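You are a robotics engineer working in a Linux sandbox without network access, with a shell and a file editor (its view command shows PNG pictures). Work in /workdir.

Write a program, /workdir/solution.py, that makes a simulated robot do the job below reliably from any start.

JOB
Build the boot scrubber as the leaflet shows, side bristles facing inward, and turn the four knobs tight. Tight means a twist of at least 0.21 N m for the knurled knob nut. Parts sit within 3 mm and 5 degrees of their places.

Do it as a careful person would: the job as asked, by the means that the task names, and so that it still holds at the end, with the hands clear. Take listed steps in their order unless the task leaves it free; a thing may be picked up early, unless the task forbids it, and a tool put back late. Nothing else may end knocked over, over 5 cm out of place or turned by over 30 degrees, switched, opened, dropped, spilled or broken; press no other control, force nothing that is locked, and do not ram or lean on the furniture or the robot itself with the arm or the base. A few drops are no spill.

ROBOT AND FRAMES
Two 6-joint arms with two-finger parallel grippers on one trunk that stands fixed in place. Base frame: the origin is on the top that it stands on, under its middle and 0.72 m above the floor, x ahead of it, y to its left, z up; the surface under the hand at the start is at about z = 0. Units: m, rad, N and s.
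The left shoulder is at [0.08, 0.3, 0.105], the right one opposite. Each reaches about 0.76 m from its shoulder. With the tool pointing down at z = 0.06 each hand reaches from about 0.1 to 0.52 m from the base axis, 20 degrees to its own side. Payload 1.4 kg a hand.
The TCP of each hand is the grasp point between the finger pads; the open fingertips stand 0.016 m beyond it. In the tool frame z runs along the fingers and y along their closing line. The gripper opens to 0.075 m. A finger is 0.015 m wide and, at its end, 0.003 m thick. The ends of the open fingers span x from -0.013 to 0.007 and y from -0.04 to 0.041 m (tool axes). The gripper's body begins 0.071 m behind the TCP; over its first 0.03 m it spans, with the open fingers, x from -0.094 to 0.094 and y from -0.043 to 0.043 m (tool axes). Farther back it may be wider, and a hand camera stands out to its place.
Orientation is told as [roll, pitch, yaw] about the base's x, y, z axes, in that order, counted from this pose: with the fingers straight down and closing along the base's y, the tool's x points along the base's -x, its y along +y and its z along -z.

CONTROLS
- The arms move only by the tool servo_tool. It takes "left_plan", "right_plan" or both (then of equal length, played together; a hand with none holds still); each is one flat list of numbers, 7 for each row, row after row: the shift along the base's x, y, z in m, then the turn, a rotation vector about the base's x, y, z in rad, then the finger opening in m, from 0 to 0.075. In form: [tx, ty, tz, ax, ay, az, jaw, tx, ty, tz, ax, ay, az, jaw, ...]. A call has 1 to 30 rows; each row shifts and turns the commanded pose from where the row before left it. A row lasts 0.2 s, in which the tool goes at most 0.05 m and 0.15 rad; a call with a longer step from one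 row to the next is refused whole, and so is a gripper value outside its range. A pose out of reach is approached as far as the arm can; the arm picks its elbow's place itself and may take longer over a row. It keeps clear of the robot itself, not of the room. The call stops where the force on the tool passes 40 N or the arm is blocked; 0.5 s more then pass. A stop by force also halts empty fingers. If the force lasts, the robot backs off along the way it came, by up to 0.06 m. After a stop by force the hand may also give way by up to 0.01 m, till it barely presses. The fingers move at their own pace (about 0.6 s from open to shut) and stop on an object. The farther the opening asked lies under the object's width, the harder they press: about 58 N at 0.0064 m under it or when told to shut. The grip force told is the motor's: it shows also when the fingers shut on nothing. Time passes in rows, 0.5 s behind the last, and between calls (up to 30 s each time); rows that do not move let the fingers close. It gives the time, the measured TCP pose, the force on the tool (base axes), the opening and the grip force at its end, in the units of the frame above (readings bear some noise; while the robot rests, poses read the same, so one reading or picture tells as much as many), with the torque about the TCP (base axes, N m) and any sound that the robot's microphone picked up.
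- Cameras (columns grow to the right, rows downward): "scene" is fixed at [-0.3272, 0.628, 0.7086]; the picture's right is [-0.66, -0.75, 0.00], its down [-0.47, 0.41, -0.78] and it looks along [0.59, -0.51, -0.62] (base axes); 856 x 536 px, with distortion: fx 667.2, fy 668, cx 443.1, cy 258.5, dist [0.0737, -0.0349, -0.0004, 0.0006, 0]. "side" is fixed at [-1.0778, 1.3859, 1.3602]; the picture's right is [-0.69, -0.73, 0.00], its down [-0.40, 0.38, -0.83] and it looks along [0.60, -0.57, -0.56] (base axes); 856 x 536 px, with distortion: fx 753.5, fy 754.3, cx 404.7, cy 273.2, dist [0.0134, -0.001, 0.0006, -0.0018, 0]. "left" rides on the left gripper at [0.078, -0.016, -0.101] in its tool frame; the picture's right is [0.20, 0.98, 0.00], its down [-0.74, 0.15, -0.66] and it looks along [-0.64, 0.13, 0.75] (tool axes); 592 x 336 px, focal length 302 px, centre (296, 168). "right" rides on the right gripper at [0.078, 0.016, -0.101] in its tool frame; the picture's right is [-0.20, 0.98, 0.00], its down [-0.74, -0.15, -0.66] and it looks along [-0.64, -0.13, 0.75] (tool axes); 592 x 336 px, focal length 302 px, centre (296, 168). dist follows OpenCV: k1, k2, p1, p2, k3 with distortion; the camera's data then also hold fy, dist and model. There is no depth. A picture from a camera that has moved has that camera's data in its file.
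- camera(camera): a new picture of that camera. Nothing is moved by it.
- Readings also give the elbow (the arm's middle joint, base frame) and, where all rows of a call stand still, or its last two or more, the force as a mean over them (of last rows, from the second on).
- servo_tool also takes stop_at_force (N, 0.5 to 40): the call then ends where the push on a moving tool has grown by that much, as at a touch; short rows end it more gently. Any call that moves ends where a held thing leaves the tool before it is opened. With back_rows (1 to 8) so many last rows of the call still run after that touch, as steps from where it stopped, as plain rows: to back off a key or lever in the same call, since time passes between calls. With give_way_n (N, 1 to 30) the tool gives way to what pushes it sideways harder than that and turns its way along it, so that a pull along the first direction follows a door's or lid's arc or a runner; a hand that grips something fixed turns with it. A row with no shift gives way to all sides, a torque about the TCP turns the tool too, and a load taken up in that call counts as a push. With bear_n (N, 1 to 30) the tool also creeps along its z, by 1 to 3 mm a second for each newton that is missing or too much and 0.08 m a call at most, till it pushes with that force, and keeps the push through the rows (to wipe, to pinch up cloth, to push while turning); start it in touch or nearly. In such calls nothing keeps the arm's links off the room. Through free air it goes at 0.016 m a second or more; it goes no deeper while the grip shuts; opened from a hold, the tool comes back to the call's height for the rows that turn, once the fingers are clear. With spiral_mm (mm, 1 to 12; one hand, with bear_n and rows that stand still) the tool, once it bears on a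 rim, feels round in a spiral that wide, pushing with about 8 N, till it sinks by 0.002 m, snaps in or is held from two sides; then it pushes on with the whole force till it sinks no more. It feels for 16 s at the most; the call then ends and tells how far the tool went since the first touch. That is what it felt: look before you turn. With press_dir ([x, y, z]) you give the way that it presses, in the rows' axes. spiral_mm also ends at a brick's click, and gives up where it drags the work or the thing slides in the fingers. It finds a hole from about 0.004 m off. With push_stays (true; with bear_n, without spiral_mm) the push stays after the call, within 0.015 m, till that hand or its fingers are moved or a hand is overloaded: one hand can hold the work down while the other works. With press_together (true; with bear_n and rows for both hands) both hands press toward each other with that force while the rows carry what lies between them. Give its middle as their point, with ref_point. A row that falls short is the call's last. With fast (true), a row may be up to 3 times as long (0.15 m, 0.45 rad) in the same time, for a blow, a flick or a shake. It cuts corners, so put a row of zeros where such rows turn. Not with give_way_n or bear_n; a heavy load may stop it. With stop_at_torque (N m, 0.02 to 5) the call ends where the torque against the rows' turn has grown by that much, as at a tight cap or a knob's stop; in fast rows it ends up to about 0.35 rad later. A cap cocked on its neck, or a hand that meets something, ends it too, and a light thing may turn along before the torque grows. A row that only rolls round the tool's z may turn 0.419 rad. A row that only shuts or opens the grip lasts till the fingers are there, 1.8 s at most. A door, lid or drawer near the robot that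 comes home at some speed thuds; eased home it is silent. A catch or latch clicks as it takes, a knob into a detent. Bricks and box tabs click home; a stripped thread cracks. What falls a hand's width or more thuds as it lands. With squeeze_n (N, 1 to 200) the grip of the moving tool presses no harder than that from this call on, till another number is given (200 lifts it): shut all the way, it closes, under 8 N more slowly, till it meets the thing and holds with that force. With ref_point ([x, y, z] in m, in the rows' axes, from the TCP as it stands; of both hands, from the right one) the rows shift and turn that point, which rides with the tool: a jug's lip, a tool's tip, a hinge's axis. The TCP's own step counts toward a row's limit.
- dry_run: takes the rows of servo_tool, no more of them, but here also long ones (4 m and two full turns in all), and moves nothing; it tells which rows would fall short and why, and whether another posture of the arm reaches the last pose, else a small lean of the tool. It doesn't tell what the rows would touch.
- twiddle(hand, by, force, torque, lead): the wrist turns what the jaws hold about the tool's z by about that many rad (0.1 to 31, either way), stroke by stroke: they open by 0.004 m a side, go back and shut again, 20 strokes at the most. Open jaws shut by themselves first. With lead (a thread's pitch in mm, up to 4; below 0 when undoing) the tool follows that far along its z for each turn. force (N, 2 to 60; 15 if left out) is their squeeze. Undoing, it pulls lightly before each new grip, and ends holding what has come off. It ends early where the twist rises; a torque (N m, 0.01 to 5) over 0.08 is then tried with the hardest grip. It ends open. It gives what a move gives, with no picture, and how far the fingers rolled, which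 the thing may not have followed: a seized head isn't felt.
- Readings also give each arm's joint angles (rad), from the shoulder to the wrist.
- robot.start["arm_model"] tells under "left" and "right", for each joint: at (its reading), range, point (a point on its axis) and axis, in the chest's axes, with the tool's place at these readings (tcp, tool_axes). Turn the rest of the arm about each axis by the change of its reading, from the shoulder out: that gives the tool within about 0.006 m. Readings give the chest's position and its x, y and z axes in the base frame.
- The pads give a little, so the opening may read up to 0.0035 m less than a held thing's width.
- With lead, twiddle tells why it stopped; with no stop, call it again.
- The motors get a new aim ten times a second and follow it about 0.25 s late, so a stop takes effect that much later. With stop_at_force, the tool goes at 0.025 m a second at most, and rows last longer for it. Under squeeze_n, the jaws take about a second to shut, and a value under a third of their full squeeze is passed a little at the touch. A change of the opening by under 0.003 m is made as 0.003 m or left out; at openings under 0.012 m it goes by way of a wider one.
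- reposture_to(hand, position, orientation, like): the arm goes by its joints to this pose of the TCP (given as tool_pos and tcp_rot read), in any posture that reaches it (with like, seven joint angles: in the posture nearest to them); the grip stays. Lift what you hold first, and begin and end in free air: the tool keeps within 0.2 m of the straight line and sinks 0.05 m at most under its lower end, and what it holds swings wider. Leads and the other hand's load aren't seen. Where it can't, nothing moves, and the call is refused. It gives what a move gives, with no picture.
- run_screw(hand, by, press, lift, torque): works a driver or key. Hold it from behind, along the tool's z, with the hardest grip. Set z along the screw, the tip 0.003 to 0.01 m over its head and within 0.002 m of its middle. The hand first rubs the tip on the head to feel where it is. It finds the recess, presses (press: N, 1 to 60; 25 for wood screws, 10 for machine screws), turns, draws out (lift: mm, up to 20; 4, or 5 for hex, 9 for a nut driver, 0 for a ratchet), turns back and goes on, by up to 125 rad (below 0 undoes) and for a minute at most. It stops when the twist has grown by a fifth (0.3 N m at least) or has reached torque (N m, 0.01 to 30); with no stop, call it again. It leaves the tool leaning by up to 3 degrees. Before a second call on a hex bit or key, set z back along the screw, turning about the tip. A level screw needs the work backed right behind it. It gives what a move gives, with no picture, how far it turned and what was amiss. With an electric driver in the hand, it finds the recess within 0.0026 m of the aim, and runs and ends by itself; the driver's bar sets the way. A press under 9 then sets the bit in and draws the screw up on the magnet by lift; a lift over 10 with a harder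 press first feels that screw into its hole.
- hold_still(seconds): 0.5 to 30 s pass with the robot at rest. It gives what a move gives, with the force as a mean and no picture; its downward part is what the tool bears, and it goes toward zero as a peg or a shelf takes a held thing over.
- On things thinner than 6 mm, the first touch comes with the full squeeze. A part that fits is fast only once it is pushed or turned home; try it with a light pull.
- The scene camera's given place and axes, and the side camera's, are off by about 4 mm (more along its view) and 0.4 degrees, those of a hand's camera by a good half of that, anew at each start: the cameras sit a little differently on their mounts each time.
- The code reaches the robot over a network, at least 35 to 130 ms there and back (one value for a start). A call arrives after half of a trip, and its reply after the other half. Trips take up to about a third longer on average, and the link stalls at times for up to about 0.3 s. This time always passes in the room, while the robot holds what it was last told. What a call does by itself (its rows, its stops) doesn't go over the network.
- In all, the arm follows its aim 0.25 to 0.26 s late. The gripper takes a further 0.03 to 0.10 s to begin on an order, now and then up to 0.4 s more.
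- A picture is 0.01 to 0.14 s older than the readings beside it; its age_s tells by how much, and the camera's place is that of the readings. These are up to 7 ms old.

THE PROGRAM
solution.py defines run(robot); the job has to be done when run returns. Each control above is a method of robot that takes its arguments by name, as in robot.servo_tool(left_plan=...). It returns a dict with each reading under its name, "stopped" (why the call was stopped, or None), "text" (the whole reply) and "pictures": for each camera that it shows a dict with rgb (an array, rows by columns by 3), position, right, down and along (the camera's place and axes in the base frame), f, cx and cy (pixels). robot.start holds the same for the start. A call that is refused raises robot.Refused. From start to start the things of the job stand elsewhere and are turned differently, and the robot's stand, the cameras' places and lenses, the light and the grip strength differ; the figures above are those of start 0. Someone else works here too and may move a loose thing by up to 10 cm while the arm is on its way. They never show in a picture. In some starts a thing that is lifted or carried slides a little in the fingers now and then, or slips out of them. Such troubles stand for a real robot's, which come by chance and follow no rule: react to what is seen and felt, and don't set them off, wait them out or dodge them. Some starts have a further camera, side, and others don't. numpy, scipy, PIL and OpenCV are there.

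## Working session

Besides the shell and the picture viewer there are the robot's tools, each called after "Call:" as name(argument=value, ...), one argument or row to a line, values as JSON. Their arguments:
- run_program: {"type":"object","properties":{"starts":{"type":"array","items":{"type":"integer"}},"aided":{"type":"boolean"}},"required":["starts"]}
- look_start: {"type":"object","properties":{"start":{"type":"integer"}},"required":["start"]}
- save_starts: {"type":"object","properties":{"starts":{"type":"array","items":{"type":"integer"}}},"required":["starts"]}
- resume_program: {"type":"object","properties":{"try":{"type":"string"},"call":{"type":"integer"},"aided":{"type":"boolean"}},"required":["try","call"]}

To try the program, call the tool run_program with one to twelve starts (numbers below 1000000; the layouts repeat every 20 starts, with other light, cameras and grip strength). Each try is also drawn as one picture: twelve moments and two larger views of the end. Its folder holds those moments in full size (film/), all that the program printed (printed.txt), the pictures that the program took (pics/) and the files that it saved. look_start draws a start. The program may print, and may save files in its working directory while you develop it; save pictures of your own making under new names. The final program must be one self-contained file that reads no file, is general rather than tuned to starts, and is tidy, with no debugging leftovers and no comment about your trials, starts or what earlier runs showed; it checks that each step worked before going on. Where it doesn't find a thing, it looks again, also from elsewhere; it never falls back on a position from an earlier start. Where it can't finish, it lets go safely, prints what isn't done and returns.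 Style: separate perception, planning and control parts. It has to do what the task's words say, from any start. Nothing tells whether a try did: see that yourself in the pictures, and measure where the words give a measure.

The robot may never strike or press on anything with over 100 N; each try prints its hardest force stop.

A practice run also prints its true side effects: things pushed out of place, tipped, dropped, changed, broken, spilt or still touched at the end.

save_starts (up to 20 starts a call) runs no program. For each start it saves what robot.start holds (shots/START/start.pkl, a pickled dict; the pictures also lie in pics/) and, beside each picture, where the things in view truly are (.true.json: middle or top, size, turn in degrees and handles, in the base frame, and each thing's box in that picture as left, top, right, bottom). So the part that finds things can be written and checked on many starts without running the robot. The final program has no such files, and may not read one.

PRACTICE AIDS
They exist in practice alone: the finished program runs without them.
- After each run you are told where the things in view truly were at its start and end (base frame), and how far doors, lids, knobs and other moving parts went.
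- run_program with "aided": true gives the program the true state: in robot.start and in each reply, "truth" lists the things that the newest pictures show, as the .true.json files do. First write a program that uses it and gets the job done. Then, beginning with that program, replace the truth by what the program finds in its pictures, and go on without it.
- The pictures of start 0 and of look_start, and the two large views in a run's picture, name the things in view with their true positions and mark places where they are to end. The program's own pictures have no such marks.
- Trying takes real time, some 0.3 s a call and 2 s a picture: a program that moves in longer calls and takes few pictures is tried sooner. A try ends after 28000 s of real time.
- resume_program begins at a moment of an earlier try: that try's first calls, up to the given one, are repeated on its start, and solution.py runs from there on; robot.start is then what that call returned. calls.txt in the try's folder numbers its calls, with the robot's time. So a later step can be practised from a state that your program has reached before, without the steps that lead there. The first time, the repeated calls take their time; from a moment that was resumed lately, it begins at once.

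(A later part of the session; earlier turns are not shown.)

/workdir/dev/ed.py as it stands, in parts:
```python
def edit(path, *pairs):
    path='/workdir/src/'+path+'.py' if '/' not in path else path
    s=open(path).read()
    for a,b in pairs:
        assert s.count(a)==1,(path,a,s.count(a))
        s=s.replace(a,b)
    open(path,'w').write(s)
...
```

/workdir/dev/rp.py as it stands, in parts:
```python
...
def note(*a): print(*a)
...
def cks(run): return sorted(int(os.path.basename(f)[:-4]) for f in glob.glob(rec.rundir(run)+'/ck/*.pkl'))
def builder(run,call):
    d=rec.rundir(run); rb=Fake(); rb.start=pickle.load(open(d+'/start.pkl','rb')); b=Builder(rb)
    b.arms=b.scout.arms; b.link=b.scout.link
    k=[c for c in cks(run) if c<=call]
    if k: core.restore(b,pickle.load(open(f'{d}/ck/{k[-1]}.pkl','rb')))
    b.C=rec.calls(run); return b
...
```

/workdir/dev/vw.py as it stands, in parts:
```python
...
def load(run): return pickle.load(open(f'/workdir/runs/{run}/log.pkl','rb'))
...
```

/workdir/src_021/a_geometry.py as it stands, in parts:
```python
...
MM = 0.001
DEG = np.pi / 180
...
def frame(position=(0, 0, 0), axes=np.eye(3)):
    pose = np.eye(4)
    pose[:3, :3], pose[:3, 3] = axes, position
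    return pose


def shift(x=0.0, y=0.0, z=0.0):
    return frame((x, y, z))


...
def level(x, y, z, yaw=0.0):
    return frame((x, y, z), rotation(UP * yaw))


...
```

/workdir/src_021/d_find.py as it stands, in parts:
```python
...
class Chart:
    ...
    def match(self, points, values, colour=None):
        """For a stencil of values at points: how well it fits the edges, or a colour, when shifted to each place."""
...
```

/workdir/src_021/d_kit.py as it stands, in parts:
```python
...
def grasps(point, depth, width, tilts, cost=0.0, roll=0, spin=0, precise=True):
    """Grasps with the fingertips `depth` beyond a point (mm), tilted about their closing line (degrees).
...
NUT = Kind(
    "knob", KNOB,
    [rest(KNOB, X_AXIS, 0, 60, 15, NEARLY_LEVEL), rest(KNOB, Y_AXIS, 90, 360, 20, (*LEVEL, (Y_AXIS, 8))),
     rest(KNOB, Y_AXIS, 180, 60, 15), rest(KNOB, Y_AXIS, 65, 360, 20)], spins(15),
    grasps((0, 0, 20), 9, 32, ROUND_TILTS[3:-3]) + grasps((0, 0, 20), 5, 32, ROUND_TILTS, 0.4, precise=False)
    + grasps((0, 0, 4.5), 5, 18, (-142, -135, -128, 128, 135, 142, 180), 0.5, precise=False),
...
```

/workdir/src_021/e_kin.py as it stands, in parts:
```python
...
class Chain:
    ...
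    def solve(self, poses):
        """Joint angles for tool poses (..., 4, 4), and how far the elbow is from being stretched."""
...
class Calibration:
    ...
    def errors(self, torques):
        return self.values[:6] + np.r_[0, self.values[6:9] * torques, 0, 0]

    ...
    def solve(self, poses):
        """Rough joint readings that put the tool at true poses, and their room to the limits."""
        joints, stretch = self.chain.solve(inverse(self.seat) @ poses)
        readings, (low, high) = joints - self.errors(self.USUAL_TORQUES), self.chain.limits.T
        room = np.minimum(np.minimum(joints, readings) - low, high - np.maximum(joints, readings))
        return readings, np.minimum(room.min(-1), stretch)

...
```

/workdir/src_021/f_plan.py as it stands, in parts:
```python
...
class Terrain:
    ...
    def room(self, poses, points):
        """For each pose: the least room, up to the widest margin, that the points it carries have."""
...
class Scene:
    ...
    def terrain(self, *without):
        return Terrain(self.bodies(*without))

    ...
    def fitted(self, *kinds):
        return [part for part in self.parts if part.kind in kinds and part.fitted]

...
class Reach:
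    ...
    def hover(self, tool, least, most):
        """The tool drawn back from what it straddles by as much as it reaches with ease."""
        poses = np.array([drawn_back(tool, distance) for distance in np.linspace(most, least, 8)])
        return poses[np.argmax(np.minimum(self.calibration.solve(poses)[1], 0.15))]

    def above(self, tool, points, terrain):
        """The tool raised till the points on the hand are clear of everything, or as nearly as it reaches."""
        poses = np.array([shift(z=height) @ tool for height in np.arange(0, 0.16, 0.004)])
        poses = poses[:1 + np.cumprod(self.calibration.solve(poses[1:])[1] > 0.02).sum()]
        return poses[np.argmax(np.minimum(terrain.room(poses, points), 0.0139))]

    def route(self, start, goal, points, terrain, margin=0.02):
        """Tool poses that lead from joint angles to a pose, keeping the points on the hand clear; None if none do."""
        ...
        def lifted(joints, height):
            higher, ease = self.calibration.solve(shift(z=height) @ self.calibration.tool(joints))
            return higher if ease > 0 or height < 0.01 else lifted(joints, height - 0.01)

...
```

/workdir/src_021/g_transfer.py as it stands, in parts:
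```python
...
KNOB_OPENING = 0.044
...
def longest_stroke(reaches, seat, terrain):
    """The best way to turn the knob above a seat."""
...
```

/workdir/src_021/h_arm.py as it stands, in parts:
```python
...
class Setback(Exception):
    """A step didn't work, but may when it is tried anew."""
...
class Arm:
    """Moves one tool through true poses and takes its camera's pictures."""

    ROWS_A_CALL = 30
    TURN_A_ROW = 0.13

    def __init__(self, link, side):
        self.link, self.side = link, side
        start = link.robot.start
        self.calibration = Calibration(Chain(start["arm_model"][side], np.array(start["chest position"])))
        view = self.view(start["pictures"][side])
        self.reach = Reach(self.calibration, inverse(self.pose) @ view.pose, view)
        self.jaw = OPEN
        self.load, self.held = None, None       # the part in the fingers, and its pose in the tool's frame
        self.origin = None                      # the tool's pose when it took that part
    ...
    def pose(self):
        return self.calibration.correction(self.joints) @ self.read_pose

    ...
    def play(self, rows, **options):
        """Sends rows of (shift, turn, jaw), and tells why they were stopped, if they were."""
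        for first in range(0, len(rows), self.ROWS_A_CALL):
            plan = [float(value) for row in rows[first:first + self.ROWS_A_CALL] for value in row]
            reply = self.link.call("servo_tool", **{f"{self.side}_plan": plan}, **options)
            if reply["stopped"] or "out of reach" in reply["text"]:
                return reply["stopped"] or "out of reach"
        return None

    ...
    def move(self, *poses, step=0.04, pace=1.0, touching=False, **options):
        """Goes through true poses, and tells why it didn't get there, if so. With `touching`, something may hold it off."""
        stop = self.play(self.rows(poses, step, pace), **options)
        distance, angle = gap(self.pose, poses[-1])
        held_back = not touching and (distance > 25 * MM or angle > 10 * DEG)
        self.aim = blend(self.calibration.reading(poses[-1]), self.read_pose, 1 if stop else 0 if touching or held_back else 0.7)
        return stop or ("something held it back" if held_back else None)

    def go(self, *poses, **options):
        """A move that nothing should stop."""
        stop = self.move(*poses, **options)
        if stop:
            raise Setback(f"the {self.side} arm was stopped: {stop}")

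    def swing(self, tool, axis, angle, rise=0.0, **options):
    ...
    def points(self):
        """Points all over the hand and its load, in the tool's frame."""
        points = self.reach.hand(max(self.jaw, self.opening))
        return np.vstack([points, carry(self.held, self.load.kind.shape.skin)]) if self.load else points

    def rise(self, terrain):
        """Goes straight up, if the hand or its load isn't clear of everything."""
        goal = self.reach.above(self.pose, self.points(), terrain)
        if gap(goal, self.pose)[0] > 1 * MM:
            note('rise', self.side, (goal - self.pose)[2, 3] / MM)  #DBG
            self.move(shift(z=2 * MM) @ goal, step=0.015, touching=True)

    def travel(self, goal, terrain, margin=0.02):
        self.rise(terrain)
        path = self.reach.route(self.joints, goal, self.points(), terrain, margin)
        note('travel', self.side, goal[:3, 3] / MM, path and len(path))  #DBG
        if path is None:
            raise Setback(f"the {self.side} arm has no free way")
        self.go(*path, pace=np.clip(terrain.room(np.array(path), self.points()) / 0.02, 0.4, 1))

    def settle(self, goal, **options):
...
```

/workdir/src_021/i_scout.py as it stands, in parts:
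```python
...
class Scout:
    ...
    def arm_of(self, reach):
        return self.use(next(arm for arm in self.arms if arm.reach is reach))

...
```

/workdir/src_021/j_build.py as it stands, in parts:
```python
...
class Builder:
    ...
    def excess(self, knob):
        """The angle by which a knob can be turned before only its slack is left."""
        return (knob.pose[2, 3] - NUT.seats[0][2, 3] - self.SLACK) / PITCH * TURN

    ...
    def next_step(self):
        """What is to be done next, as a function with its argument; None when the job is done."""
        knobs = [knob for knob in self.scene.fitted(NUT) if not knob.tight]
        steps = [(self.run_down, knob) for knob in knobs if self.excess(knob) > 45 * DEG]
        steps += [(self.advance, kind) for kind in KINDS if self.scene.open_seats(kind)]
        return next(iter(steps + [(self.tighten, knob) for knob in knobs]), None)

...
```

```bash
cd /workdir; cat src/e_kin.py; cat dev/harness.py | head -90
```

```text
# =============================================================================
# Kinematics, and their calibration against the scrubber's base
# =============================================================================

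JOINTS = [0, 1, 3, 4, 5, 6]


class Chain:
    """An arm as its readings tell it: a turntable, three pitch joints, a side swing and a roll."""

    def __init__(self, model, chest):
        self.rest = np.array(model["at"])[JOINTS]
        self.limits = np.array(model["range"])[JOINTS]
        self.points = np.array(model["point"])[JOINTS] + chest
        self.axes = unit(np.array(model["axis"])[JOINTS])
        self.tool = frame(model["tcp"] + chest, Rotation.from_matrix(np.transpose(model["tool_axes"])).as_matrix())
        self.foot = self.points[0]
        self.flat = np.r_[0, self.rest[1:4], np.pi / 2, 0]
        self.flat_tool, points, self.flat_axes = self.forward(self.flat)
        wrist = points[5] + self.flat_axes[5] * ((points[4] - points[5]) @ self.flat_axes[5])
        self.wrist = carry(inverse(self.flat_tool), wrist)
        self.links = np.diff([p[0] + 1j * p[2] for p in (self.foot, *points[1:4], wrist)])

    def forward(self, joints):
        """The tool's pose, and a point on each joint's axis with that axis."""
        motion, points, axes = np.eye(4), [], []
        for point, axis, angle in zip(self.points, self.axes, joints - self.rest):
            points.append(carry(motion, point))
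            axes.append(motion[:3, :3] @ axis)
            motion = motion @ turn_about(point, axis * angle)
        return motion @ self.tool, np.array(points), np.array(axes)

    def solve(self, poses):
        """Joint angles for tool poses (..., 4, 4), and how far the elbow is from being stretched."""
        side, along = poses[..., :3, 1], poses[..., :3, 2]
        wrist = poses[..., :3, 3] + poses[..., :3, :3] @ self.wrist - self.foot
        bearing = np.arctan2(wrist[..., 1], wrist[..., 0])
        outward = np.stack([np.cos(bearing), np.sin(bearing), 0 * bearing], -1)
        across = np.cross(UP, outward)
        pointing = (along * outward).sum(-1) + 1j * along[..., 2]
        pitch = -np.angle(pointing / (self.flat_tool[0, 2] + 1j * self.flat_tool[2, 2]))
        base, upper, fore, last = self.links
        reach = np.hypot(wrist[..., 0], wrist[..., 1]) + 1j * wrist[..., 2] - base - last * np.exp(-1j * pitch)
        cosine = (abs(reach) ** 2 + abs(upper) ** 2 - abs(fore) ** 2) / (2 * abs(reach) * abs(upper))
        elbow = abs(upper) * np.exp(1j * (np.angle(reach) + np.arccos(np.clip(cosine, -1, 1))))
        first, second = -np.angle(elbow / upper), -np.angle((reach - elbow) / fore)
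        swing = np.arcsin(np.clip((along * across).sum(-1), -1, 1))
        roll = np.arctan2((np.cross(across, side) * along).sum(-1), (across * side).sum(-1))
        signs = np.sign([self.flat_axes[0, 2], 1, 1, 1, self.flat_axes[4, 0], -self.flat_axes[5, 2]])
        joints = self.flat + signs * np.stack([bearing, first, second - first, pitch - second, swing, roll], -1)
        return joints, (0.98 - np.abs(cosine)) * 5


class Calibration:
    """Tells true poses from read ones, and learns to from views of the scrubber's base.

    The unknowns are the joints' zero errors (6), the sag of the pitch joints (3),
    the seat of the arm's foot (6) and the seat of the camera (6).
    """

    MEAN = np.r_[np.zeros(6), np.array([0.06, 0.11, 0.1]) * DEG, np.zeros(12)]
    DEVIATION = np.sqrt(np.r_[np.square(np.array([1.5, 0.8, 1, 2.5, 2.5, 2.5, 0.04, 0.06, 0.15]) * DEG),
                              np.diag(spread((20, 20, 6), (0.5, 0.9, 0.1))), np.diag(spread((1.5, 1.5, 2.5), 0.25))])
    WEIGHTS = ((2, 10.0), (3, 8.0), (4, 5.0))      # N, at these joints
    HAND_WEIGHT = 9.0
    USUAL_TORQUES = np.array([6, 5, 0.5])
    PLAY = np.array([0.11, 0.04, 0.04, 0.05, 0.07, 0.08]) * DEG     # of the joints
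    JITTER = spread(0.15, 0.03)                                     # of the camera's readings

    def __init__(self, chain):
        self.chain = chain
        self.forget()

    def forget(self):
        self.values, self.covariance = self.MEAN.copy(), np.diag(self.DEVIATION ** 2)
        self.sightings = []     # (joints, camera as read, base in the camera's frame, its covariance)

    @property
    def seat(self):
        return frame(self.chain.foot) @ from_twist(self.values[9:15]) @ frame(-self.chain.foot)

    @property
    def yaw(self):
        """By how much the whole arm is turned against its readings."""
        return self.values[14] + self.values[0] * self.chain.axes[0, 2]

    def torques(self, joints):
        """The torques of gravity on the pitch joints."""
        tool, points, axes = self.chain.forward(joints)
        weights = [(points[j], j, weight) for j, weight in self.WEIGHTS]
        weights.append((tool[:3, 3] - 0.11 * tool[:3, 2], 5, self.HAND_WEIGHT))
        moments = [sum(weight * (place - points[j]) for place, at, weight in weights if at > j) for j in (1, 2, 3)]
        return (np.cross(moments, -UP) * axes[1:4]).sum(1)

    def errors(self, torques):
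        return self.values[:6] + np.r_[0, self.values[6:9] * torques, 0, 0]

    def correction(self, joints):
        """The motion that takes the read pose of anything on the hand to its true pose."""
        true = self.chain.forward(joints + self.errors(self.torques(joints)))[0]
        return self.seat @ true @ inverse(self.chain.forward(joints)[0])

    def solve(self, poses):
        """Rough joint readings that put the tool at true poses, and their room to the limits."""
        joints, stretch = self.chain.solve(inverse(self.seat) @ poses)
        readings, (low, high) = joints - self.errors(self.USUAL_TORQUES), self.chain.limits.T
        room = np.minimum(np.minimum(joints, readings) - low, high - np.maximum(joints, readings))
        return readings, np.minimum(room.min(-1), stretch)

    def tool(self, joints):
        """The tool's rough true pose at these readings: the inverse of `solve`."""
        return self.seat @ self.chain.forward(joints + self.errors(self.USUAL_TORQUES))[0]

    def reading(self, pose):
        """What the tool's pose reads when it truly is at `pose`."""
        joints = self.chain.solve(inverse(self.seat) @ pose)[0]
        return self.chain.forward(joints - self.errors(self.torques(joints - self.values[:6])))[0]

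    def camera(self, joints, read):
        return self.correction(joints) @ read @ from_twist(self.values[15:])

    def sensitivity(self, joints, camera, target):
        """How a thing at `target` seems to move, in its own frame, with the unknowns and by chance."""
        torques = self.torques(joints)
        _, points, axes = self.chain.forward(joints + self.errors(torques))
        screws = adjoint(self.seat) @ np.c_[np.cross(points, axes), axes].T
        slopes = adjoint(inverse(target)) @ np.c_[screws, screws[:, 1:4] * torques,
                                                  adjoint(frame(self.chain.foot)), adjoint(camera)]
        play, lever = slopes[:, :6] * self.PLAY, slopes[:, 15:]
        return slopes, play @ play.T + lever @ self.JITTER @ lever.T

    def doubt(self, joints, camera, target):
        """Covariance of where a thing at `target` seems to be from this camera, in the thing's frame."""
        slopes, chance = self.sensitivity(joints, camera, target)
        return slopes @ self.covariance @ slopes.T + chance

    def record(self, joints, camera, fit):
        """Keeps a fit of the base to a view that was thought to be taken from `camera`."""
        read = inverse(self.correction(joints)) @ camera @ inverse(from_twist(self.values[15:]))
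        self.sightings.append((joints, read, inverse(camera) @ fit.pose, np.linalg.inv(fit.information + np.eye(6))))

    def lesson(self, joints, camera, base):
        """How much a view of the base from this camera would tell about the unknowns."""
        slopes, chance = self.sensitivity(joints, camera, base)
        noise = chance + spread(0.3, 0.08)
        return np.linalg.slogdet(slopes @ self.covariance @ slopes.T + noise)[1] - np.linalg.slogdet(noise)[1]

    def learn(self, base):
        """Fits the unknowns to the sightings of the base, which stands at `base`."""
        for _ in range(3):
            information = np.diag(self.DEVIATION ** -2.0)
            pull = information @ (self.MEAN - self.values)
            for joints, read, seen, covariance in self.sightings:
                camera = self.camera(joints, read)
                miss = to_twist(inverse(base) @ camera @ seen)
                slopes, chance = self.sensitivity(joints, camera, base)
                weight = np.linalg.inv(covariance + chance)
                if len(self.sightings) >= 6:
                    weight /= max(1.0, miss @ weight @ miss / 15)
                information += slopes.T @ weight @ slopes
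                pull -= slopes.T @ weight @ miss
            self.covariance = np.linalg.inv(information)
            self.values = self.values + self.covariance @ pull



# ---- development harness (not part of the final program) ----
import pickle, time, traceback, os, glob, json
np.set_printoptions(linewidth=200, suppress=True, precision=1)
SC = np.array([MM] * 3 + [DEG] * 3)
def note(*a):
    if str(a[0]).startswith('SETBACK'):
        REC.setbacks += 1
        if REC.setbacks > 16: note('WATCHDOG setbacks', *a); raise SystemExit
    with open('notes.txt', 'a') as f: print(f'[{REC.n:4d} {REC.clock:6.1f} {time.process_time():4.0f}]', *a, file=f)
def describe(p):
    return f"{p.kind.name} {p.middle / MM} yaw {heading(p.pose) / DEG:.0f} tilt {np.arccos(np.clip(p.pose[2, 2], -1, 1)) / DEG:.0f}"
def jt(a):
    tool, pts, axes = a.calibration.chain.forward(a.joints)
    F, M = a.reading('wrist_force'), a.reading('wrist_torque')
    return np.round(((M + np.cross(tool[:3, 3] - pts, F)) * axes).sum(1), 2).tolist()
def strip(r):
    r = dict(r)
    if 'pictures' in r: r['pictures'] = {c: {k: v for k, v in P.items() if k != 'rgb'} for c, P in r['pictures'].items()}
    return r
class Recorder:
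    def __init__(s, robot, start=None, n=0):
        global REC
        REC = s; s.robot = robot; s.start = start or robot.start; s.Refused = robot.Refused; s.n = n; s.clock = 0; s.setbacks = 0
        s.f = open('rec.pkl', 'wb'); pickle.dump(('start', {}, strip(s.start)), s.f)
        for i in range(n): pickle.dump(('skipped', {}, {}), s.f)
        s.f.flush()
    def __getattr__(s, name):
        def call(**kw):
            s.n += 1
            if s.n > 1650: note('WATCHDOG calls'); raise SystemExit
            try: r = getattr(s.robot, name)(**kw)
            except s.Refused as e:
                pickle.dump((name, kw, dict(refused=str(e))), s.f); s.f.flush(); note('REFUSED', e); raise
            s.clock = r.get('clock', s.clock)
            extra = [l for l in r['text'].split('\n') if l and not l.startswith(('left', 'right', 'clock', 'chest', 'head pan', 'stops so far'))] if name != 'camera' else ''
            if extra: note('TEXT', extra)
            pickle.dump((name, kw, strip(r)), s.f); s.f.flush()
            return r
        return call
def state_of(b):
    sc = b.scene
    return dict(n=REC.n, readings=strip(b.scout.link.readings), base=sc.base, leaflet=sc.leaflet, vacant=sc.vacant, interest=b.scout.interest,
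                parts=[(KINDS.index(p.kind), p.pose, p.fitted, 0, p.tight) for p in sc.parts],
                arms=[(a.calibration.values, a.calibration.covariance, a.calibration.sightings, a.aim, a.jaw, a in b.scout.parked) for a in b.scout.arms])
def restore(b, S):
    sc = b.scene; sc.base, sc.leaflet, sc.vacant, b.scout.interest = S['base'], S['leaflet'], S['vacant'], S['interest']
    b.scout.link.readings = S['readings']
    for k, pose, fitted, staged, tight in S['parts']:
        sc.parts.append(Part(KINDS[k], pose, fitted, tight))
    for a, (v, c, s, aim, jaw, parked) in zip(b.scout.arms, S['arms']):
        a.calibration.values, a.calibration.covariance, a.calibration.sightings, a.aim, a.jaw = v, c, s, aim, jaw
        if parked: b.scout.parked.add(a)
def checkpoint(b):
    os.makedirs('ck', exist_ok=True); pickle.dump(state_of(b), open(f'ck/{REC.n}.pkl', 'wb')); note('checkpoint', REC.n)
    if os.path.exists('/workdir/dev/STOP'): raise SystemExit
_run, _Builder = run, Builder
def run(robot):
    global Builder
    try:
        if robot.start.get('clock', 0) > 0 or 'clock' not in robot.start:
            src, n = open('/workdir/dev/RESUME').read().split(); src = glob.glob(f'/workdir/runs/{src}*')[0]
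            start = pickle.load(open(src + '/start.pkl', 'rb')); rec = Recorder(robot, start, int(n))
            b = _Builder(rec)
            restore(b, pickle.load(open(f'{src}/ck/{n}.pkl', 'rb'))); Builder = lambda robot: b
        else:
            rec = Recorder(robot)
        pickle.dump(rec.start, open('start.pkl', 'wb'))
        _run(rec); note('END')
    except BaseException:
        note('CRASH', traceback.format_exc())
```

```bash
cd /workdir; cat > dev/t57.py <<'EOF'
import pickle, sys, numpy as np
np.set_printoptions(linewidth=200, suppress=True, precision=3)
def recs(run):
    f = open(f'/workdir/runs/{run}/rec.pkl','rb'); out=[]
    while True:
        try: out.append(pickle.load(f))
        except EOFError: return out
R = recs(sys.argv[1])
for n in map(int, sys.argv[2:]):
    name, kw, r = R[n]
    print(n, name, {k:(len(v)//7 if isinstance(v,list) else v) for k,v in kw.items()}, r.get('stopped'))
    for l in r['text'].split('\n'):
        if not l.startswith(('right','clock','chest')) or 'reach' in l: print('    ', l[:260])
print(np.array(R[0][2]['arm_model']['left']['range']))
EOF
python dev/t57.py 021_start91 662 665 689
```

```text
662 servo_tool {'left_plan': 14} None
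     left_tool_pos: [0.2589, 0.1616, 0.2002]
     left_tcp_rot: [-0.1, 0.016, 1.321]
     left_wrist_force: [2.3, -0.6, 2.7]
     left_wrist_torque: [0.02, 0.0, -0.04]
     left_opening: 0.0439
     left_finger_force: 0.1
     left_joint angles: [0.429, -0.208, 0.0, 1.716, 1.532, 1.573, 1.751]
     left_elbow: [0.029, 0.3139, 0.363]
     left hand out of reach, approached as far as the arm can: row 12 (row 12: joint 4 at its end (1 is at the shoulder); short by 0.006 m and 0.052 rad)
     left joints allow a turn about the tool's z of: [4.014, -0.175]
665 servo_tool {'left_plan': 10} None
     left_tool_pos: [0.246, 0.1498, 0.1884]
     left_tcp_rot: [-0.046, 0.049, 1.426]
     left_wrist_force: [2.6, -1.4, 1.6]
     left_wrist_torque: [-0.01, 0.07, 0.01]
     left_opening: 0.0439
     left_finger_force: 0.1
     left_joint angles: [0.483, -0.222, 0.0, 1.777, 1.527, 1.539, 1.909]
     left_elbow: [0.0259, 0.3181, 0.363]
     left hand out of reach, approached as far as the arm can: row 9 (row 9: joint 4 at its end (1 is at the shoulder); short by 0.006 m and 0.035 rad)
     left joints allow a turn about the tool's z of: [4.189, 0.0]
689 servo_tool {'left_plan': 11} None
     left_tool_pos: [0.2418, 0.1541, 0.1723]
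     left_tcp_rot: [-0.009, 0.033, 1.447]
     left_wrist_force: [1.1, -0.2, 0.9]
     left_wrist_torque: [-0.02, 0.05, -0.04]
     left_opening: 0.0439
     left_finger_force: 0.1
     left_joint angles: [0.478, -0.225, 0.0, 1.841, 1.504, 1.543, 1.927]
     left_elbow: [0.026, 0.318, 0.3618]
     left joints allow a turn about the tool's z of: [4.189, 0.0]
[[-2.583  3.019]
 [-1.536  2.059]
 [ 0.     0.   ]
 [ 0.035  3.054]
 [-1.536  1.536]
 [ 0.035  3.107]
 [-2.059  2.059]]
```

```bash
cd /workdir; for s in 81 92; do echo "== $s"; grep -B9 -A6 "didn't get round" runs/021_start$s/notes.txt | grep -v checkpoint | cut -c1-190; done; for s in 88 91 92 83; do echo "== $s"; grep -B3 -A8 "not where it was" runs/021_start$s/notes.txt | grep "confirm\|SETBACK\|find\|PICK" | cut -c1-170; done
```

```text
== 81
[ 418  675.0  125] set down 1.9 [ 0.3 -1.4 -1.1]
[ 421  677.5  125] confirm yellow side brush 0.96 0.86 89 [ 0.3 -0.4 -0.2] [-0.1 -0.1 -0.1]
[ 421  677.5  125] travel right [ 296.  -409.6  277. ] 17
[ 422  680.4  125] PICK left yellow side brush [ 293.8 -200.3   27.1] yaw 135 tilt 0 grasp 39 cost 0.7 0.5
[ 422  680.4  125] travel left [ 263.6 -170.3   77.6] 26
[ 424  685.0  125] confirm yellow side brush 0.96 0.96 123 [ 0.6 -0.5 -1.1] [-0.4 -0.2 -0.1]
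[ 426  686.0  125] confirm yellow side brush 0.96 0.93 134 [ 0.6  0.4 -0. ] [-0.1 -0.1 -0. ]
[ 427  687.5  125] down [ 2.4 -0.2  4.4 -0.1  0.5  0.3]
[ 427  687.5  125] SETBACK the fingers didn't get round the yellow side brush
[ 427  687.5  125] rise left 44.0
[ 428  689.1  126] travel left [389.3  97.4 236.8] 23
[ 430  695.0  126]    base 0.8 501 [-0.   0.8  0.1  0.   0.1  0. ] 0.9
[ 430  695.0  126] PICK left yellow side brush [ 295.  -200.4   25.9] yaw 135 tilt 1 grasp 40 cost 1.7 0.7
[ 430  695.0  126] travel left [ 264.2 -169.3  105.4] 19
== 92
[ 740 1296.2  150] turn 6 None 239 twist 0.05 off [ 0.4  1.1 -1.2] [-1.2  1.5 -1.1] 
[ 746 1310.7  150] turn 7 None 81 twist 0.08 off [-1.6  1.  -1.4] [-0.9  2.8  0. ] 
[ 748 1313.4  158] PICK left knob [ 447.6 -157.8   21.1] yaw 0 tilt 0 grasp 8 cost 3.8 2.5
[ 748 1313.4  158] rise left 8.000000000000007
[ 749 1322.1  159] travel left [ 442.8 -156.6   73.3] 25
[ 751 1326.5  159] confirm knob 0.91 0.85 40 [-3.4 -0.7 -2.8] [ 0.  -0.2  0. ]
[ 753 1327.7  159] confirm knob 0.9 0.86 52 [-0.4  0.   0.3] [ 0.1 -0.3  0. ]
[ 754 1329.3  159] down [-6.  -1.5 -5.9  0.1 -0.3 -0.3]
[ 754 1329.3  159] SETBACK the fingers didn't get round the knob
[ 754 1329.3  159] rise left 24.0
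[ 755 1330.8  160] travel left [337.8  50.  215.7] 20
[ 757 1335.9  160]    base 0.82 441 [1.6 0.3 0.3 0.  0.  0.2] 2.0
[ 757 1335.9  161] travel left [275.   12.3 252.2] 6
[ 759 1338.6  161]    base 0.81 425 [-1.3 -1.   1.  -0.   0.  -0.3] 2.2
== 88
[ 384  613.2  140] PICK left yellow side brush [ 274.  -126.3   25.7] yaw 180 tilt 0 grasp 38 cost 1.0 0.8
[ 386  618.6  140] confirm yellow side brush 0.59 0.53 78 [0.5 0.1 0.7] [-0.  -0.3 -0.1]
[ 386  618.6  140] SETBACK not where it was seen: yellow side brush
== 91
[  99  248.4   95] confirm red sole brush 0.0 0.01 0 [0. 0. 0.] [0. 0. 0.]
[  99  248.4   95] confirm red sole brush 0.99 0.94 61 [-0.6  1.1 -0.3] [0.  0.2 0.3]
[  99  248.4   95] confirm scraper bar 0.75 0.6 147 [ 0.1  1.  -0.4] [ 0.2 -0.2  0.2]
[  99  248.4   95] SETBACK not where it was seen: red sole brush
== 92
[ 119  278.8  108] confirm red sole brush 0.88 0.66 43 [-0.8 19.1 -0.5] [3.8 1.4 0.4]
[ 121  280.3  108] confirm red sole brush 0.0 0.02 0 [0. 0. 0.] [0. 0. 0.]
[ 121  280.3  108] SETBACK not where it was seen: red sole brush
== 83
[ 223  586.0  254] confirm blue side brush 0.08 0.05 6 [-0.7 -2.2  0.2] [-0.1 -0.  -0.9]
[ 223  586.0  254] confirm red sole brush 0.89 0.86 66 [ 0.7 -0.9  1.8] [ 0.1 -0.3 -0.1]
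[ 223  586.0  254] SETBACK not where it was seen: blue side brush
[ 294  688.9  272] confirm scraper bar 0.7 0.61 162 [ 0.3  1.  -1.1] [0.6 0.2 0.2]
[ 294  688.9  272] confirm red sole brush 0.42 0.32 46 [ 0.  -0.9 -0.4] [ 0.   0.1 -0.6]
[ 294  688.9  272] SETBACK not where it was seen: red sole brush
[ 534 1009.4  292] confirm yellow side brush 0.92 0.8 81 [ 1.2 -0.3  1. ] [-0.1 -0.4 -0.1]
[ 534 1009.4  292] confirm yellow side brush 0.92 0.9 89 [0.7 0.8 2.7] [-0.3 -0.2 -0. ]
[ 534 1009.4  292] confirm knob 0.08 0.14 3 [-0.8  0.2 -0.9] [-0. -0.  0.]
[ 534 1009.4  292] SETBACK not where it was seen: knob
```

```bash
cd /workdir; python dev/t57.py 021_start81 425 427 | cut -c1-200 | head -24; python dev/t57.py 021_start92 752 754 | cut -c1-200 | head -24; grep -h " down \[" runs/021_start*/notes.txt runs/020_start*/notes.txt | sed 's/.*down \[//; s/\].*//' | python -c "
import sys, numpy as np
np.set_printoptions(precision=1, suppress=True)
A=np.array([[float(x) for x in l.split()] for l in sys.stdin if len(l.split())==6]); d=np.linalg.norm(A[:,:3],axis=1)
print(len(A), np.percentile(d,[50,90,99,100])); print(A[np.argsort(-d)[:12]])"; sed -n 205,256p src/j_build.py | head -5; sed -n 130,256p src/j_build.py
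```

```text
425 servo_tool {'left_plan': 2} None
     left_tool_pos: [0.2581, -0.1652, 0.0642]
     left_tcp_rot: [-0.028, -0.338, -0.778]
     left_wrist_force: [-0.4, -1.5, 0.8]
     left_wrist_torque: [0.03, 0.07, 0.0]
     left_opening: 0.0636
     left_finger_force: 0.1
     left_joint angles: [1.171, 0.84, 0.0, 0.873, 1.103, 1.672, 0.37]
     left_elbow: [0.1437, 0.1, 0.2808]
     left joints allow a turn about the tool's z of: [2.443, -1.745]
427 servo_tool {'left_plan': 4} None
     left_tool_pos: [0.2579, -0.1646, 0.0347]
     left_tcp_rot: [-0.026, -0.335, -0.787]
     left_wrist_force: [1.0, -2.1, 0.0]
     left_wrist_torque: [0.01, 0.0, 0.02]
     left_opening: 0.0636
     left_finger_force: 0.1
     left_joint angles: [1.169, 0.836, 0.0, 0.997, 0.988, 1.67, 0.361]
     left_elbow: [0.1439, 0.1011, 0.282]
     left joints allow a turn about the tool's z of: [2.443, -1.745]
[[-2.583  3.019]
 [-1.536  2.059]
 [ 0.     0.   ]
 [ 0.035  3.054]
752 servo_tool {'left_plan': 2} None
     left_tool_pos: [0.4385, -0.1638, 0.0689]
     left_tcp_rot: [-0.089, -0.814, -0.176]
     left_wrist_force: [5.5, -8.4, 1.3]
     left_wrist_torque: [0.11, 0.08, -0.01]
     left_opening: 0.0439
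     left_finger_force: 0.1
     left_joint angles: [0.977, 0.881, 0.0, 0.935, 0.634, 2.047, 0.59]
     left_elbow: [0.185, 0.115, 0.2731]
     left joints allow a turn about the tool's z of: [2.618, -1.396]
754 servo_tool {'left_plan': 4} None
     left_tool_pos: [0.438, -0.1663, 0.0547]
     left_tcp_rot: [-0.091, -0.826, -0.167]
     left_wrist_force: [-1.8, 2.2, 0.8]
     left_wrist_torque: [0.04, 0.04, -0.01]
     left_opening: 0.0439
     left_finger_force: 0.1
     left_joint angles: [0.984, 0.885, 0.0, 0.988, 0.569, 2.063, 0.595]
     left_elbow: [0.1839, 0.1133, 0.272]
     left joints allow a turn about the tool's z of: [2.618, -1.396]
[[-2.583  3.019]
 [-1.536  2.059]
 [ 0.     0.   ]
 [ 0.035  3.054]
489 [1.1 2.2 3.6 8.5]
[[-6.  -1.5 -5.9  0.1 -0.3 -0.3]
 [ 2.4 -0.2  4.4 -0.1  0.5  0.3]
 [-0.6 -0.5 -4.4  0.3 -0.4  0.2]
 [-1.1 -0.2 -4.3  0.3 -0.2 -0. ]
 [ 2.9  0.1 -2.3 -0.5 -0.4 -0.2]
 [-3.   0.8 -1.9 -0.1 -0.4  0. ]
 [-0.7 -0.7 -3.4  0.1 -0.1 -0.3]
 [ 2.1  2.5  0.7 -0.1 -0.1 -0.1]
 [-2.2 -1.7 -1.7  0.2 -0.1 -0.1]
 [-1.9 -0.9 -2.3  0.2 -0.2 -0.1]
 [ 1.5 -2.6  0.8 -0.1 -0.3  0.2]
 [ 2.7 -1.5  0.3  0.2  0.3  0.1]]
                return
            arm.go(arm.reach.hover(arm.pose, 0.008, 0.02), step=0.01)
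        raise Setback("the knob doesn't take the thread")

    def fit(self, arm, stop):
        sight = arm.pose[:3, :3] @ arm.reach.mount[:3, 3]
        axes = rotation(UP * np.arctan2(sight[1], sight[0]))
        return [frame(axes[:, :2] @ offset * MM) for offset in shifts]

    def approach(self, arm, stop):
        """Brings the held part close over where it first meets the scrubber, and gives that pose of the part."""
        kind = arm.load.kind
        entry = shift(z=kind.entry - stop.pose[2, 3]) @ stop.pose
        heights = (0.012, 0.028) if len(kind.holes) else (0.04, 0.05)
        arm.travel(arm.reach.hover(entry @ inverse(arm.held), *heights), self.scene.terrain(arm.load))
        correction, _ = self.measure(arm)
        arm.settle(inverse(correction) @ shift(z=self.CLEARANCE) @ entry @ inverse(arm.held), step=0.02)
        return entry

    def enter(self, arm, stop):
        """Gets the held part started on its studs, and gives the tool's pose that would put it at the stop.

        A round part's distance from the camera is measured poorly. Where it comes to stand on
        the stud's top, the depth that it seems to have tells by how much.
        """
        kind, entry, touches = arm.load.kind, self.approach(arm, stop), []
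        depth, enough = (7 * MM, 1.5 * MM) if kind is NUT else (11 * MM, 5 * MM)
        for offset in self.offsets(arm, self.PECKS):
            top = np.clip(min(touches) + 0.2 * MM, -1.6 * MM, 1.6 * MM) if touches and kind.phases else 0
            error = 1.3 * top * unit(entry[:3, 3] - (arm.pose @ arm.reach.mount)[:3, 3])
            target = offset @ frame(error + self.CLEARANCE * UP) @ entry
            goal = self.line_up(arm, target)
            arm.go(shift(z=-self.CLEARANCE - depth) @ goal, step=0.004, touching=True)
            correction, pose = self.measure(arm)
            touches.append(kind.entry - carry(pose, kind.marks)[:, 2].max())
            note('peck', kind.name, (target - entry)[:2, 3] / MM, 'seen', (kind.entry - carry(pose, kind.marks)[:, 2]) / MM, 'at', (pose[:2, 3] - entry[:2, 3]) / MM, 'tool z', round(arm.pose[2, 3] / MM, 1))  #DBG
            if touches[-1] - top > enough and np.linalg.norm((pose - entry)[:2, 3]) < 5 * MM:
                if kind.phases:
                    arm.held = inverse(arm.pose) @ frame([*(entry - pose)[:2, 3], top]) @ arm.pose @ arm.held
                return inverse(correction) @ stop.pose @ inverse(arm.held)
            arm.go(shift(z=2 * MM) @ goal, step=0.008)
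        raise Setback(f"the {kind.name} doesn't go on")

    def slide_on(self, arm, stop):
        """Slides the held part down its studs, and rocks it free where it catches."""
        tool = self.enter(arm, stop)
        offsets = self.offsets(arm, self.NUDGES)

        def height():
            return (arm.pose - tool)[2, 3]

        while True:
            goal = max(height() - 0.03, -1.5 * MM)
            arm.go((offsets[0] if height() > 0.035 else blend(np.eye(4), offsets[0], 0.5)) @ shift(z=goal) @ tool, step=0.012, touching=True)
            note('  lower', round(goal / MM), to_twist(inverse(shift(z=goal) @ tool) @ arm.pose) / SC, round((height() - goal) / MM, 1), arm.reading('wrist_force'))  #DBG
            cocking = goal < 0 and len(arm.load.kind.holes) > 1 and len(offsets) > 4
            if height() - goal > (7 if cocking else 11) * MM:
                note('JAM', arm.load.kind.name, round(height() / MM), self.NUDGES[-len(offsets)])  #DBG
                offsets.pop(0)
                if not offsets:
                    raise Setback(f"the {arm.load.kind.name} sticks on its way down")
                arm.go(offsets[0] @ shift(z=height() + 8 * MM) @ tool, step=0.012, touching=True)
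            elif goal < 0:
                return

    def lay_in(self, arm, stop):
        """Lays the held sole brush between its ribs, with a rub to either side in case an end rests on one."""
        above = shift(z=self.CLEARANCE) @ self.approach(arm, stop)
        tool = shift(z=(stop.pose - above)[2, 3]) @ self.line_up(arm, above)
        arm.go(*[frame(way * MM * stop.seat[:3, 0] - 3 * MM * UP) @ tool for way in (0, -3.5, 3.5, 0)], step=0.004, touching=True)

    def start_knob(self, arm, stop):
        """Turns the held knob onto its thread till it holds against a pull."""
        for _ in range(3):
            free = self.enter(arm, stop)
            tool, _ = arm.swing(shift(z=-7 * MM) @ free, (free @ arm.held)[:3, 3], -FIRST_TURN, touching=True)
            arm.move(shift(z=13 * MM) @ tool, step=0.004, touching=True)
            note('pull', (arm.pose - free)[2, 3] / MM, arm.reading('wrist_force'), arm.opening / MM)  #DBG
            if (arm.pose - free)[2, 3] < 0.5 * MM:
                arm.move(shift(z=4 * MM) @ tool, step=0.004, touching=True)
                return
            arm.go(arm.reach.hover(arm.pose, 0.008, 0.02), step=0.01)
        raise Setback("the knob doesn't take the thread")

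    def fit(self, arm, stop):
        """Puts the held part on its seat. One that slips out right over it is looked for there, too."""
        kind = arm.load.kind
        try:
            (self.start_knob if kind is NUT else self.lay_in if kind is SOLE else self.slide_on)(arm, stop)
        except Setback as setback:
            if np.linalg.norm((arm.pose @ arm.held - stop.pose)[:2, 3]) > 6 * MM or not arm.is_empty():
                raise
            print(setback)
            note('DROPPED over the seat', setback)  #DBG
        part = self.release(arm)
        if kind is NUT:
            part.pose, part.fitted = frame([*stop.seat[:2, 3], NUT.entry - KNOB_LEAD_IN]), True
            arm.go(arm.reach.hover(arm.pose, 0.015, 0.04), step=0.02)
        else:
            part.pose = shift(z=(stop.seat - stop.pose)[2, 3]) @ stop.pose
            arm.move(shift(z=0.02) @ arm.pose, step=0.012, touching=True)
            self.scout.inspect(part)


class Turner:
    """The moves by which a hand turns the knobs that are on their studs."""

    GRIP = 50               # N
    SNUG = 0.33             # N m at which a stroke stops
    TIGHT = 0.4             # N m as read: the 0.21 that is asked, the wrist's friction and a margin
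    NOISE = 0.15            # N m by which a single reading may be off
    STIFFNESS = 9.0         # N m of the wrist for each rad that it is held back

    def __init__(self, scout):
        self.scout, self.scene = scout, scout.scene

    def see_knob(self, arm, knob):
        """Where the hand's camera has a knob on its stud, in terms of the arm's own poses."""
        view = arm.look()
        fit = locate(NUT, knob.pose, spread((2, 2, 2), (0.5, 0.5, 0)), [view], self.scene.bodies(knob))
        correction = self.scout.base_in(arm, view)
        if correction is None:
            raise Setback("the base isn't where it was")
        miss = (correction @ fit.pose - knob.pose)[:3, 3]
        note('knob', round(fit.support, 2), round(fit.amount), 'counted', round(knob.pose[2, 3] / MM, 1), 'miss', miss / MM)  #DBG
        if fit.support < 0.4 or np.linalg.norm(miss[:2]) > 6 * MM:
            self.scout.lose(knob)
            raise Setback("the knob isn't on its stud")
        if miss[2] > 3 * MM:
            knob.pose = shift(z=miss[2]) @ knob.pose
        return (inverse(correction) @ knob.pose + fit.pose)[:3, 3] / 2
```

```bash
cd /workdir; cat > dev/e7.py <<'EOF'
from ed import *
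edit('f_plan', ("return higher if ease > 0 or height < 0.01 else", "return higher if ease > 0.03 or height < 0.01 else"))
edit('h_arm',
 ('''    TURN_A_ROW = 0.13
''', '''    TURN_A_ROW = 0.13
    SHORT = "out of reach"      # what a reply says of a row that fell short
'''),
 ('''            if reply["stopped"] or "out of reach" in reply["text"]:
                return reply["stopped"] or "out of reach"
''', '''            if reply["stopped"] or self.SHORT in reply["text"]:
                return reply["stopped"] or self.SHORT
'''),
 ('''        stop = self.move(*poses, **options)
        if stop:
            raise Setback(f"the {self.side} arm was stopped: {stop}")
''', '''        self.complain_of(self.move(*poses, **options))

    def complain_of(self, stop):
        if stop:
            raise Setback(f"the {self.side} arm was stopped: {stop}")
'''),
 ('''        self.rise(terrain)
        path = self.reach.route(self.joints, goal, self.points(), terrain, margin)
        note('travel', self.side, goal[:3, 3] / MM, path and len(path))  #DBG
        if path is None:
            raise Setback(f"the {self.side} arm has no free way")
        self.go(*path, pace=np.clip(terrain.room(np.array(path), self.points()) / 0.02, 0.4, 1))
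''', '''        """Goes round everything to a pose. Where a joint comes to its end, the rest of the way is sought anew."""
        self.rise(terrain)
        for _ in range(3):
            path = self.reach.route(self.joints, goal, self.points(), terrain, margin)
            note('travel', self.side, goal[:3, 3] / MM, path and len(path))  #DBG
            if path is None:
                raise Setback(f"the {self.side} arm has no free way")
            stop = self.move(*path, pace=np.clip(terrain.room(np.array(path), self.points()) / 0.02, 0.4, 1))
            if stop != self.SHORT:
                break
        self.complain_of(stop)
'''))
EOF
cd dev; python e7.py; cd ..; bash dev/build.sh; cat dev/rp.py | head -50; cat src/g_transfer.py | sed -n 165,198p
```

```text
2460 solution.py
"""offline replay: builder(run, ck) and view(b, C, call)"""
import rec
from core import *
import glob,os
SC = np.array([MM] * 3 + [DEG] * 3)
import core
def note(*a): print(*a)
core.note=note; core.SC=SC
src=open('/workdir/dev/harness.py').read()
exec(src[src.index('def describe'):src.index('def jt')],core.__dict__); exec(src[src.index('def restore'):src.index('def checkpoint')],core.__dict__)
describe=core.describe
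np.set_printoptions(precision=3)
class Fake: pass
def cks(run): return sorted(int(os.path.basename(f)[:-4]) for f in glob.glob(rec.rundir(run)+'/ck/*.pkl'))
def builder(run,call):
    d=rec.rundir(run); rb=Fake(); rb.start=pickle.load(open(d+'/start.pkl','rb')); b=Builder(rb)
    b.arms=b.scout.arms; b.link=b.scout.link
    k=[c for c in cks(run) if c<=call]
    if k: core.restore(b,pickle.load(open(f'{d}/ck/{k[-1]}.pkl','rb')))
    b.C=rec.calls(run); return b
def view(b,call):
    n,kw,r=b.C[call]; side=kw['camera']; arm=[a for a in b.arms if a.side==side][0]
    i=call
    while 'left_tool_pos' not in b.C[i][2]: i-=1
    b.link.readings=b.C[i][2]
    return arm,arm.view(rec.pic(r['pictures'][side]))
def out(ims,cols=2,S=1): sheet(ims,cols,'/workdir/v/a.png',S)
    def destination(self, reach, grasp):
        """Where to bring the part now that it is held so."""
        stop = self.seating(reach, grasp)
        return stop if self.remaining is None else min(stop, self.putting(reach, grasp), key=lambda stop: stop.cost)

    def nearest_stage(self, reach, grasp):
        """The easiest way to be rid of the part that leaves it where it can be taken again."""
        self.rate_stages({(reach, other): 0.0 for other in self.kind.grasps})
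        return self.putting(reach, grasp)


@dataclass
class Stroke:
    """A clockwise turn of a knob by a hand that goes round with it."""
    reach: Reach
    grasp: Grasp
    first: float        # the knob's heading at the start
    angle: float


def longest_stroke(reaches, seat, terrain):
    """The best way to turn the knob above a seat."""
    step, best, merit = 7.5 * DEG, None, 0.0
    yaws = -np.arange(48) * step
    for reach, grasp in itertools.product(reaches, [grasp for grasp in NUT.grasps if grasp.precise]):
        tools = np.array([level(*seat[:3, 3], yaw) for yaw in yaws]) @ grasp.pose
        able = np.max([reach.strain(shift(z=z) @ tools, KNOB_OPENING, terrain, slack=SLACK) for z in (0, 0.014)], 0) < 1.2
        for first in np.flatnonzero(able & ~np.roll(able, 1)):
            angle = min(np.argmin(np.roll(able, -first)) - 1, 40) * step
            if angle / (1 + 1.5 * grasp.cost) > merit:
                best, merit = Stroke(reach, grasp, yaws[first], angle), angle / (1 + 1.5 * grasp.cost)
    return best
```

```bash
cd /workdir/dev; cat > t58.py <<'EOF'
from rp import *
import re, sys
core.note=lambda *a: None
def goal_of(b, knob):
    seat = frame([*knob.pose[:2, 3], NUT.seats[0][2, 3]])
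    st = longest_stroke([a.reach for a in b.arms], seat, b.scene.terrain(knob))
    arm = b.scout.arm_of(st.reach); arm.jaw = KNOB_OPENING
    return arm, arm.reach.hover(level(*knob.pose[:3, 3], st.first) @ st.grasp.pose, 0.018, 0.04)
def show(tag, b, arm, goal, rise=True):
    T=b.scene.terrain(); j=arm.joints
    if rise: j=arm.calibration.solve(shift(z=0.002)@arm.reach.above(arm.pose, arm.points(), T))[0]
    p=arm.reach.route(j, goal, arm.points(), T)
    if p is None: print(tag,'NONE'); return
    p=np.array(p); e=arm.calibration.solve(p)[1]
    return len(p), e.min(), e[-1], T.room(p,arm.points()).min()/MM
b=builder('021_start91',664)
knob=[k for k in b.scene.fitted(NUT) if b.excess(k)>45*DEG][0]
arm,goal=goal_of(b,knob); print('start', show('a',b,arm,goal))
for c in (662,665,668,671):
    b.link.readings=b.C[c][2]; print(c, show('b',b,arm,goal,False))
rows=[]
for run in sorted(os.listdir('/workdir/runs')):
    if run[:3] not in ('020','021'): continue
    L=open(f'/workdir/runs/{run}/notes.txt').read().split('\n')
    ns=[int(re.match(r'\[\s*(\d+)',l)[1]) for l in L if '] stroke' in l][:5]
    for n in ns:
        if n not in cks(run): continue
        b=builder(run,n); step=b.next_step()
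        if not step or not isinstance(step[1],Part): continue
        arm,goal=goal_of(b,step[1]); r=show(f'{run} {n}',b,arm,goal)
        if r: rows.append(r)
A=np.array(rows); print(len(A)); print(np.percentile(A,[0,5,50,100],axis=0))
EOF
timeout 550 python t58.py
```

```text
start (15, np.float64(-0.03124511269313257), np.float64(0.007320450095790854), np.float64(20.0))
662 (5, np.float64(-0.0004491094938603446), np.float64(0.007320450095790854), np.float64(4.0))
665 (3, np.float64(0.004553791846148458), np.float64(0.007320450095790854), np.float64(4.0))
668 (3, np.float64(0.0025563123616401118), np.float64(0.007320450095790854), np.float64(4.0))
671 (3, np.float64(0.0005552586108781288), np.float64(0.007320450095790854), np.float64(4.0))
85
[[ 6.    -0.031 -0.012  2.512]
 [25.    -0.008 -0.001  2.756]
 [28.     0.013  0.014  4.   ]
 [36.     0.08   0.109 20.   ]]
```

```bash
cd /workdir/dev; cat > t59.py <<'EOF'
exec(open('t58.py').read().split("b=builder('021_start91'")[0])
b=builder('021_start91',664)
knob=[k for k in b.scene.fitted(NUT) if b.excess(k)>45*DEG][0]
arm,goal=goal_of(b,knob); T=b.scene.terrain()
p=np.array(arm.reach.route(arm.joints, goal, arm.points(), T))
J,e=arm.calibration.solve(p)
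print(np.c_[p[:,:3,3]/MM, J, e, T.room(p,arm.points())/MM].round(2))
print(arm.calibration.errors(arm.calibration.USUAL_TORQUES), arm.reach.high)
for h in (0,.006,.012,.018,.024,.04):
    print(h, arm.calibration.solve(shift(z=h-0.018)@goal))
print(NUT.seats[0][2,3], [ (g.pose[:3,3]/MM, g.cost, g.precise) for g in NUT.grasps[:8]])
EOF
python t59.py
```

```text
[[338.88  50.66 227.76   0.46   0.06   1.5    1.15   1.2    1.41   0.38  30.  ]
 [339.44  50.37 240.05   0.46   0.08   1.44   1.21   1.2    1.41   0.33  30.  ]
 [339.43  50.37 252.08   0.46   0.09   1.37   1.26   1.2    1.41   0.27  30.  ]
 [338.85  50.66 263.83   0.45   0.11   1.3    1.31   1.2    1.41   0.22  30.  ]
 [337.72  51.22 275.25   0.45   0.12   1.23   1.36   1.2    1.41   0.17  30.  ]
 [332.86  64.99 268.25   0.46   0.06   1.31   1.35   1.29   1.45   0.18  30.  ]
 [328.03  79.57 261.14   0.46   0.     1.38   1.34   1.37   1.5    0.19  30.  ]
 [323.24  94.89 253.98   0.47  -0.06   1.45   1.33   1.45   1.54   0.2   30.  ]
 [318.47 110.85 246.83   0.47  -0.12   1.52   1.32   1.53   1.58   0.21  30.  ]
 [313.74 127.37 239.73   0.48  -0.18   1.59   1.31   1.62   1.62   0.22  30.  ]
 [309.02 144.35 232.73   0.48  -0.24   1.66   1.3    1.7    1.66   0.23  30.  ]
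 [286.02 147.81 211.6    0.48  -0.23   1.7    1.39   1.65   1.75   0.15  30.  ]
 [261.89 152.37 194.07   0.48  -0.23   1.74   1.47   1.6    1.85   0.06  21.58]
 [237.09 157.79 180.2    0.48  -0.22   1.79   1.56   1.55   1.94  -0.03  20.  ]
 [237.11 157.81 170.2    0.48  -0.23   1.83   1.52   1.55   1.94   0.01  20.  ]]
[ 0.003 -0.002  0.019  0.004  0.008 -0.013] [-0.    -0.176  1.405  1.459  1.571 -0.   ]
0 (array([ 0.483, -0.24 ,  1.915,  1.455,  1.555,  1.939]), np.float64(0.07679983901853649))
0.006 (array([ 0.483, -0.237,  1.889,  1.478,  1.555,  1.939]), np.float64(0.05360678257908291))
0.012 (array([ 0.483, -0.233,  1.862,  1.501,  1.555,  1.939]), np.float64(0.030453182747649077))
0.018 (array([ 0.482, -0.229,  1.835,  1.524,  1.555,  1.939]), np.float64(0.007320450095790854))
0.024 (array([ 0.482, -0.224,  1.807,  1.547,  1.555,  1.938]), np.float64(-0.015810632844784456))
0.04 (array([ 0.482, -0.209,  1.73 ,  1.609,  1.555,  1.938]), np.float64(-0.07764014798133356))
0.11800000000000001 [(array([ 4.95,  0.  , 24.95]), 0.4, True), (array([ 4.114,  0.   , 25.663]), 0.25600000000000006, True), (array([ 2.958,  0.   , 26.344]), 0.12345679012345681, True), (array([ 1.455,  0.   , 26.847]), 0.028444444444444446, True), (array([ 0.,  0., 27.]), 0.0, True), (array([-1.455,  0.   , 26.847]), 0.028444444444444446, True), (array([-2.958,  0.   , 26.344]), 0.12345679012345681, True), (array([-4.114,  0.   , 25.663]), 0.25600000000000006, True)]
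```

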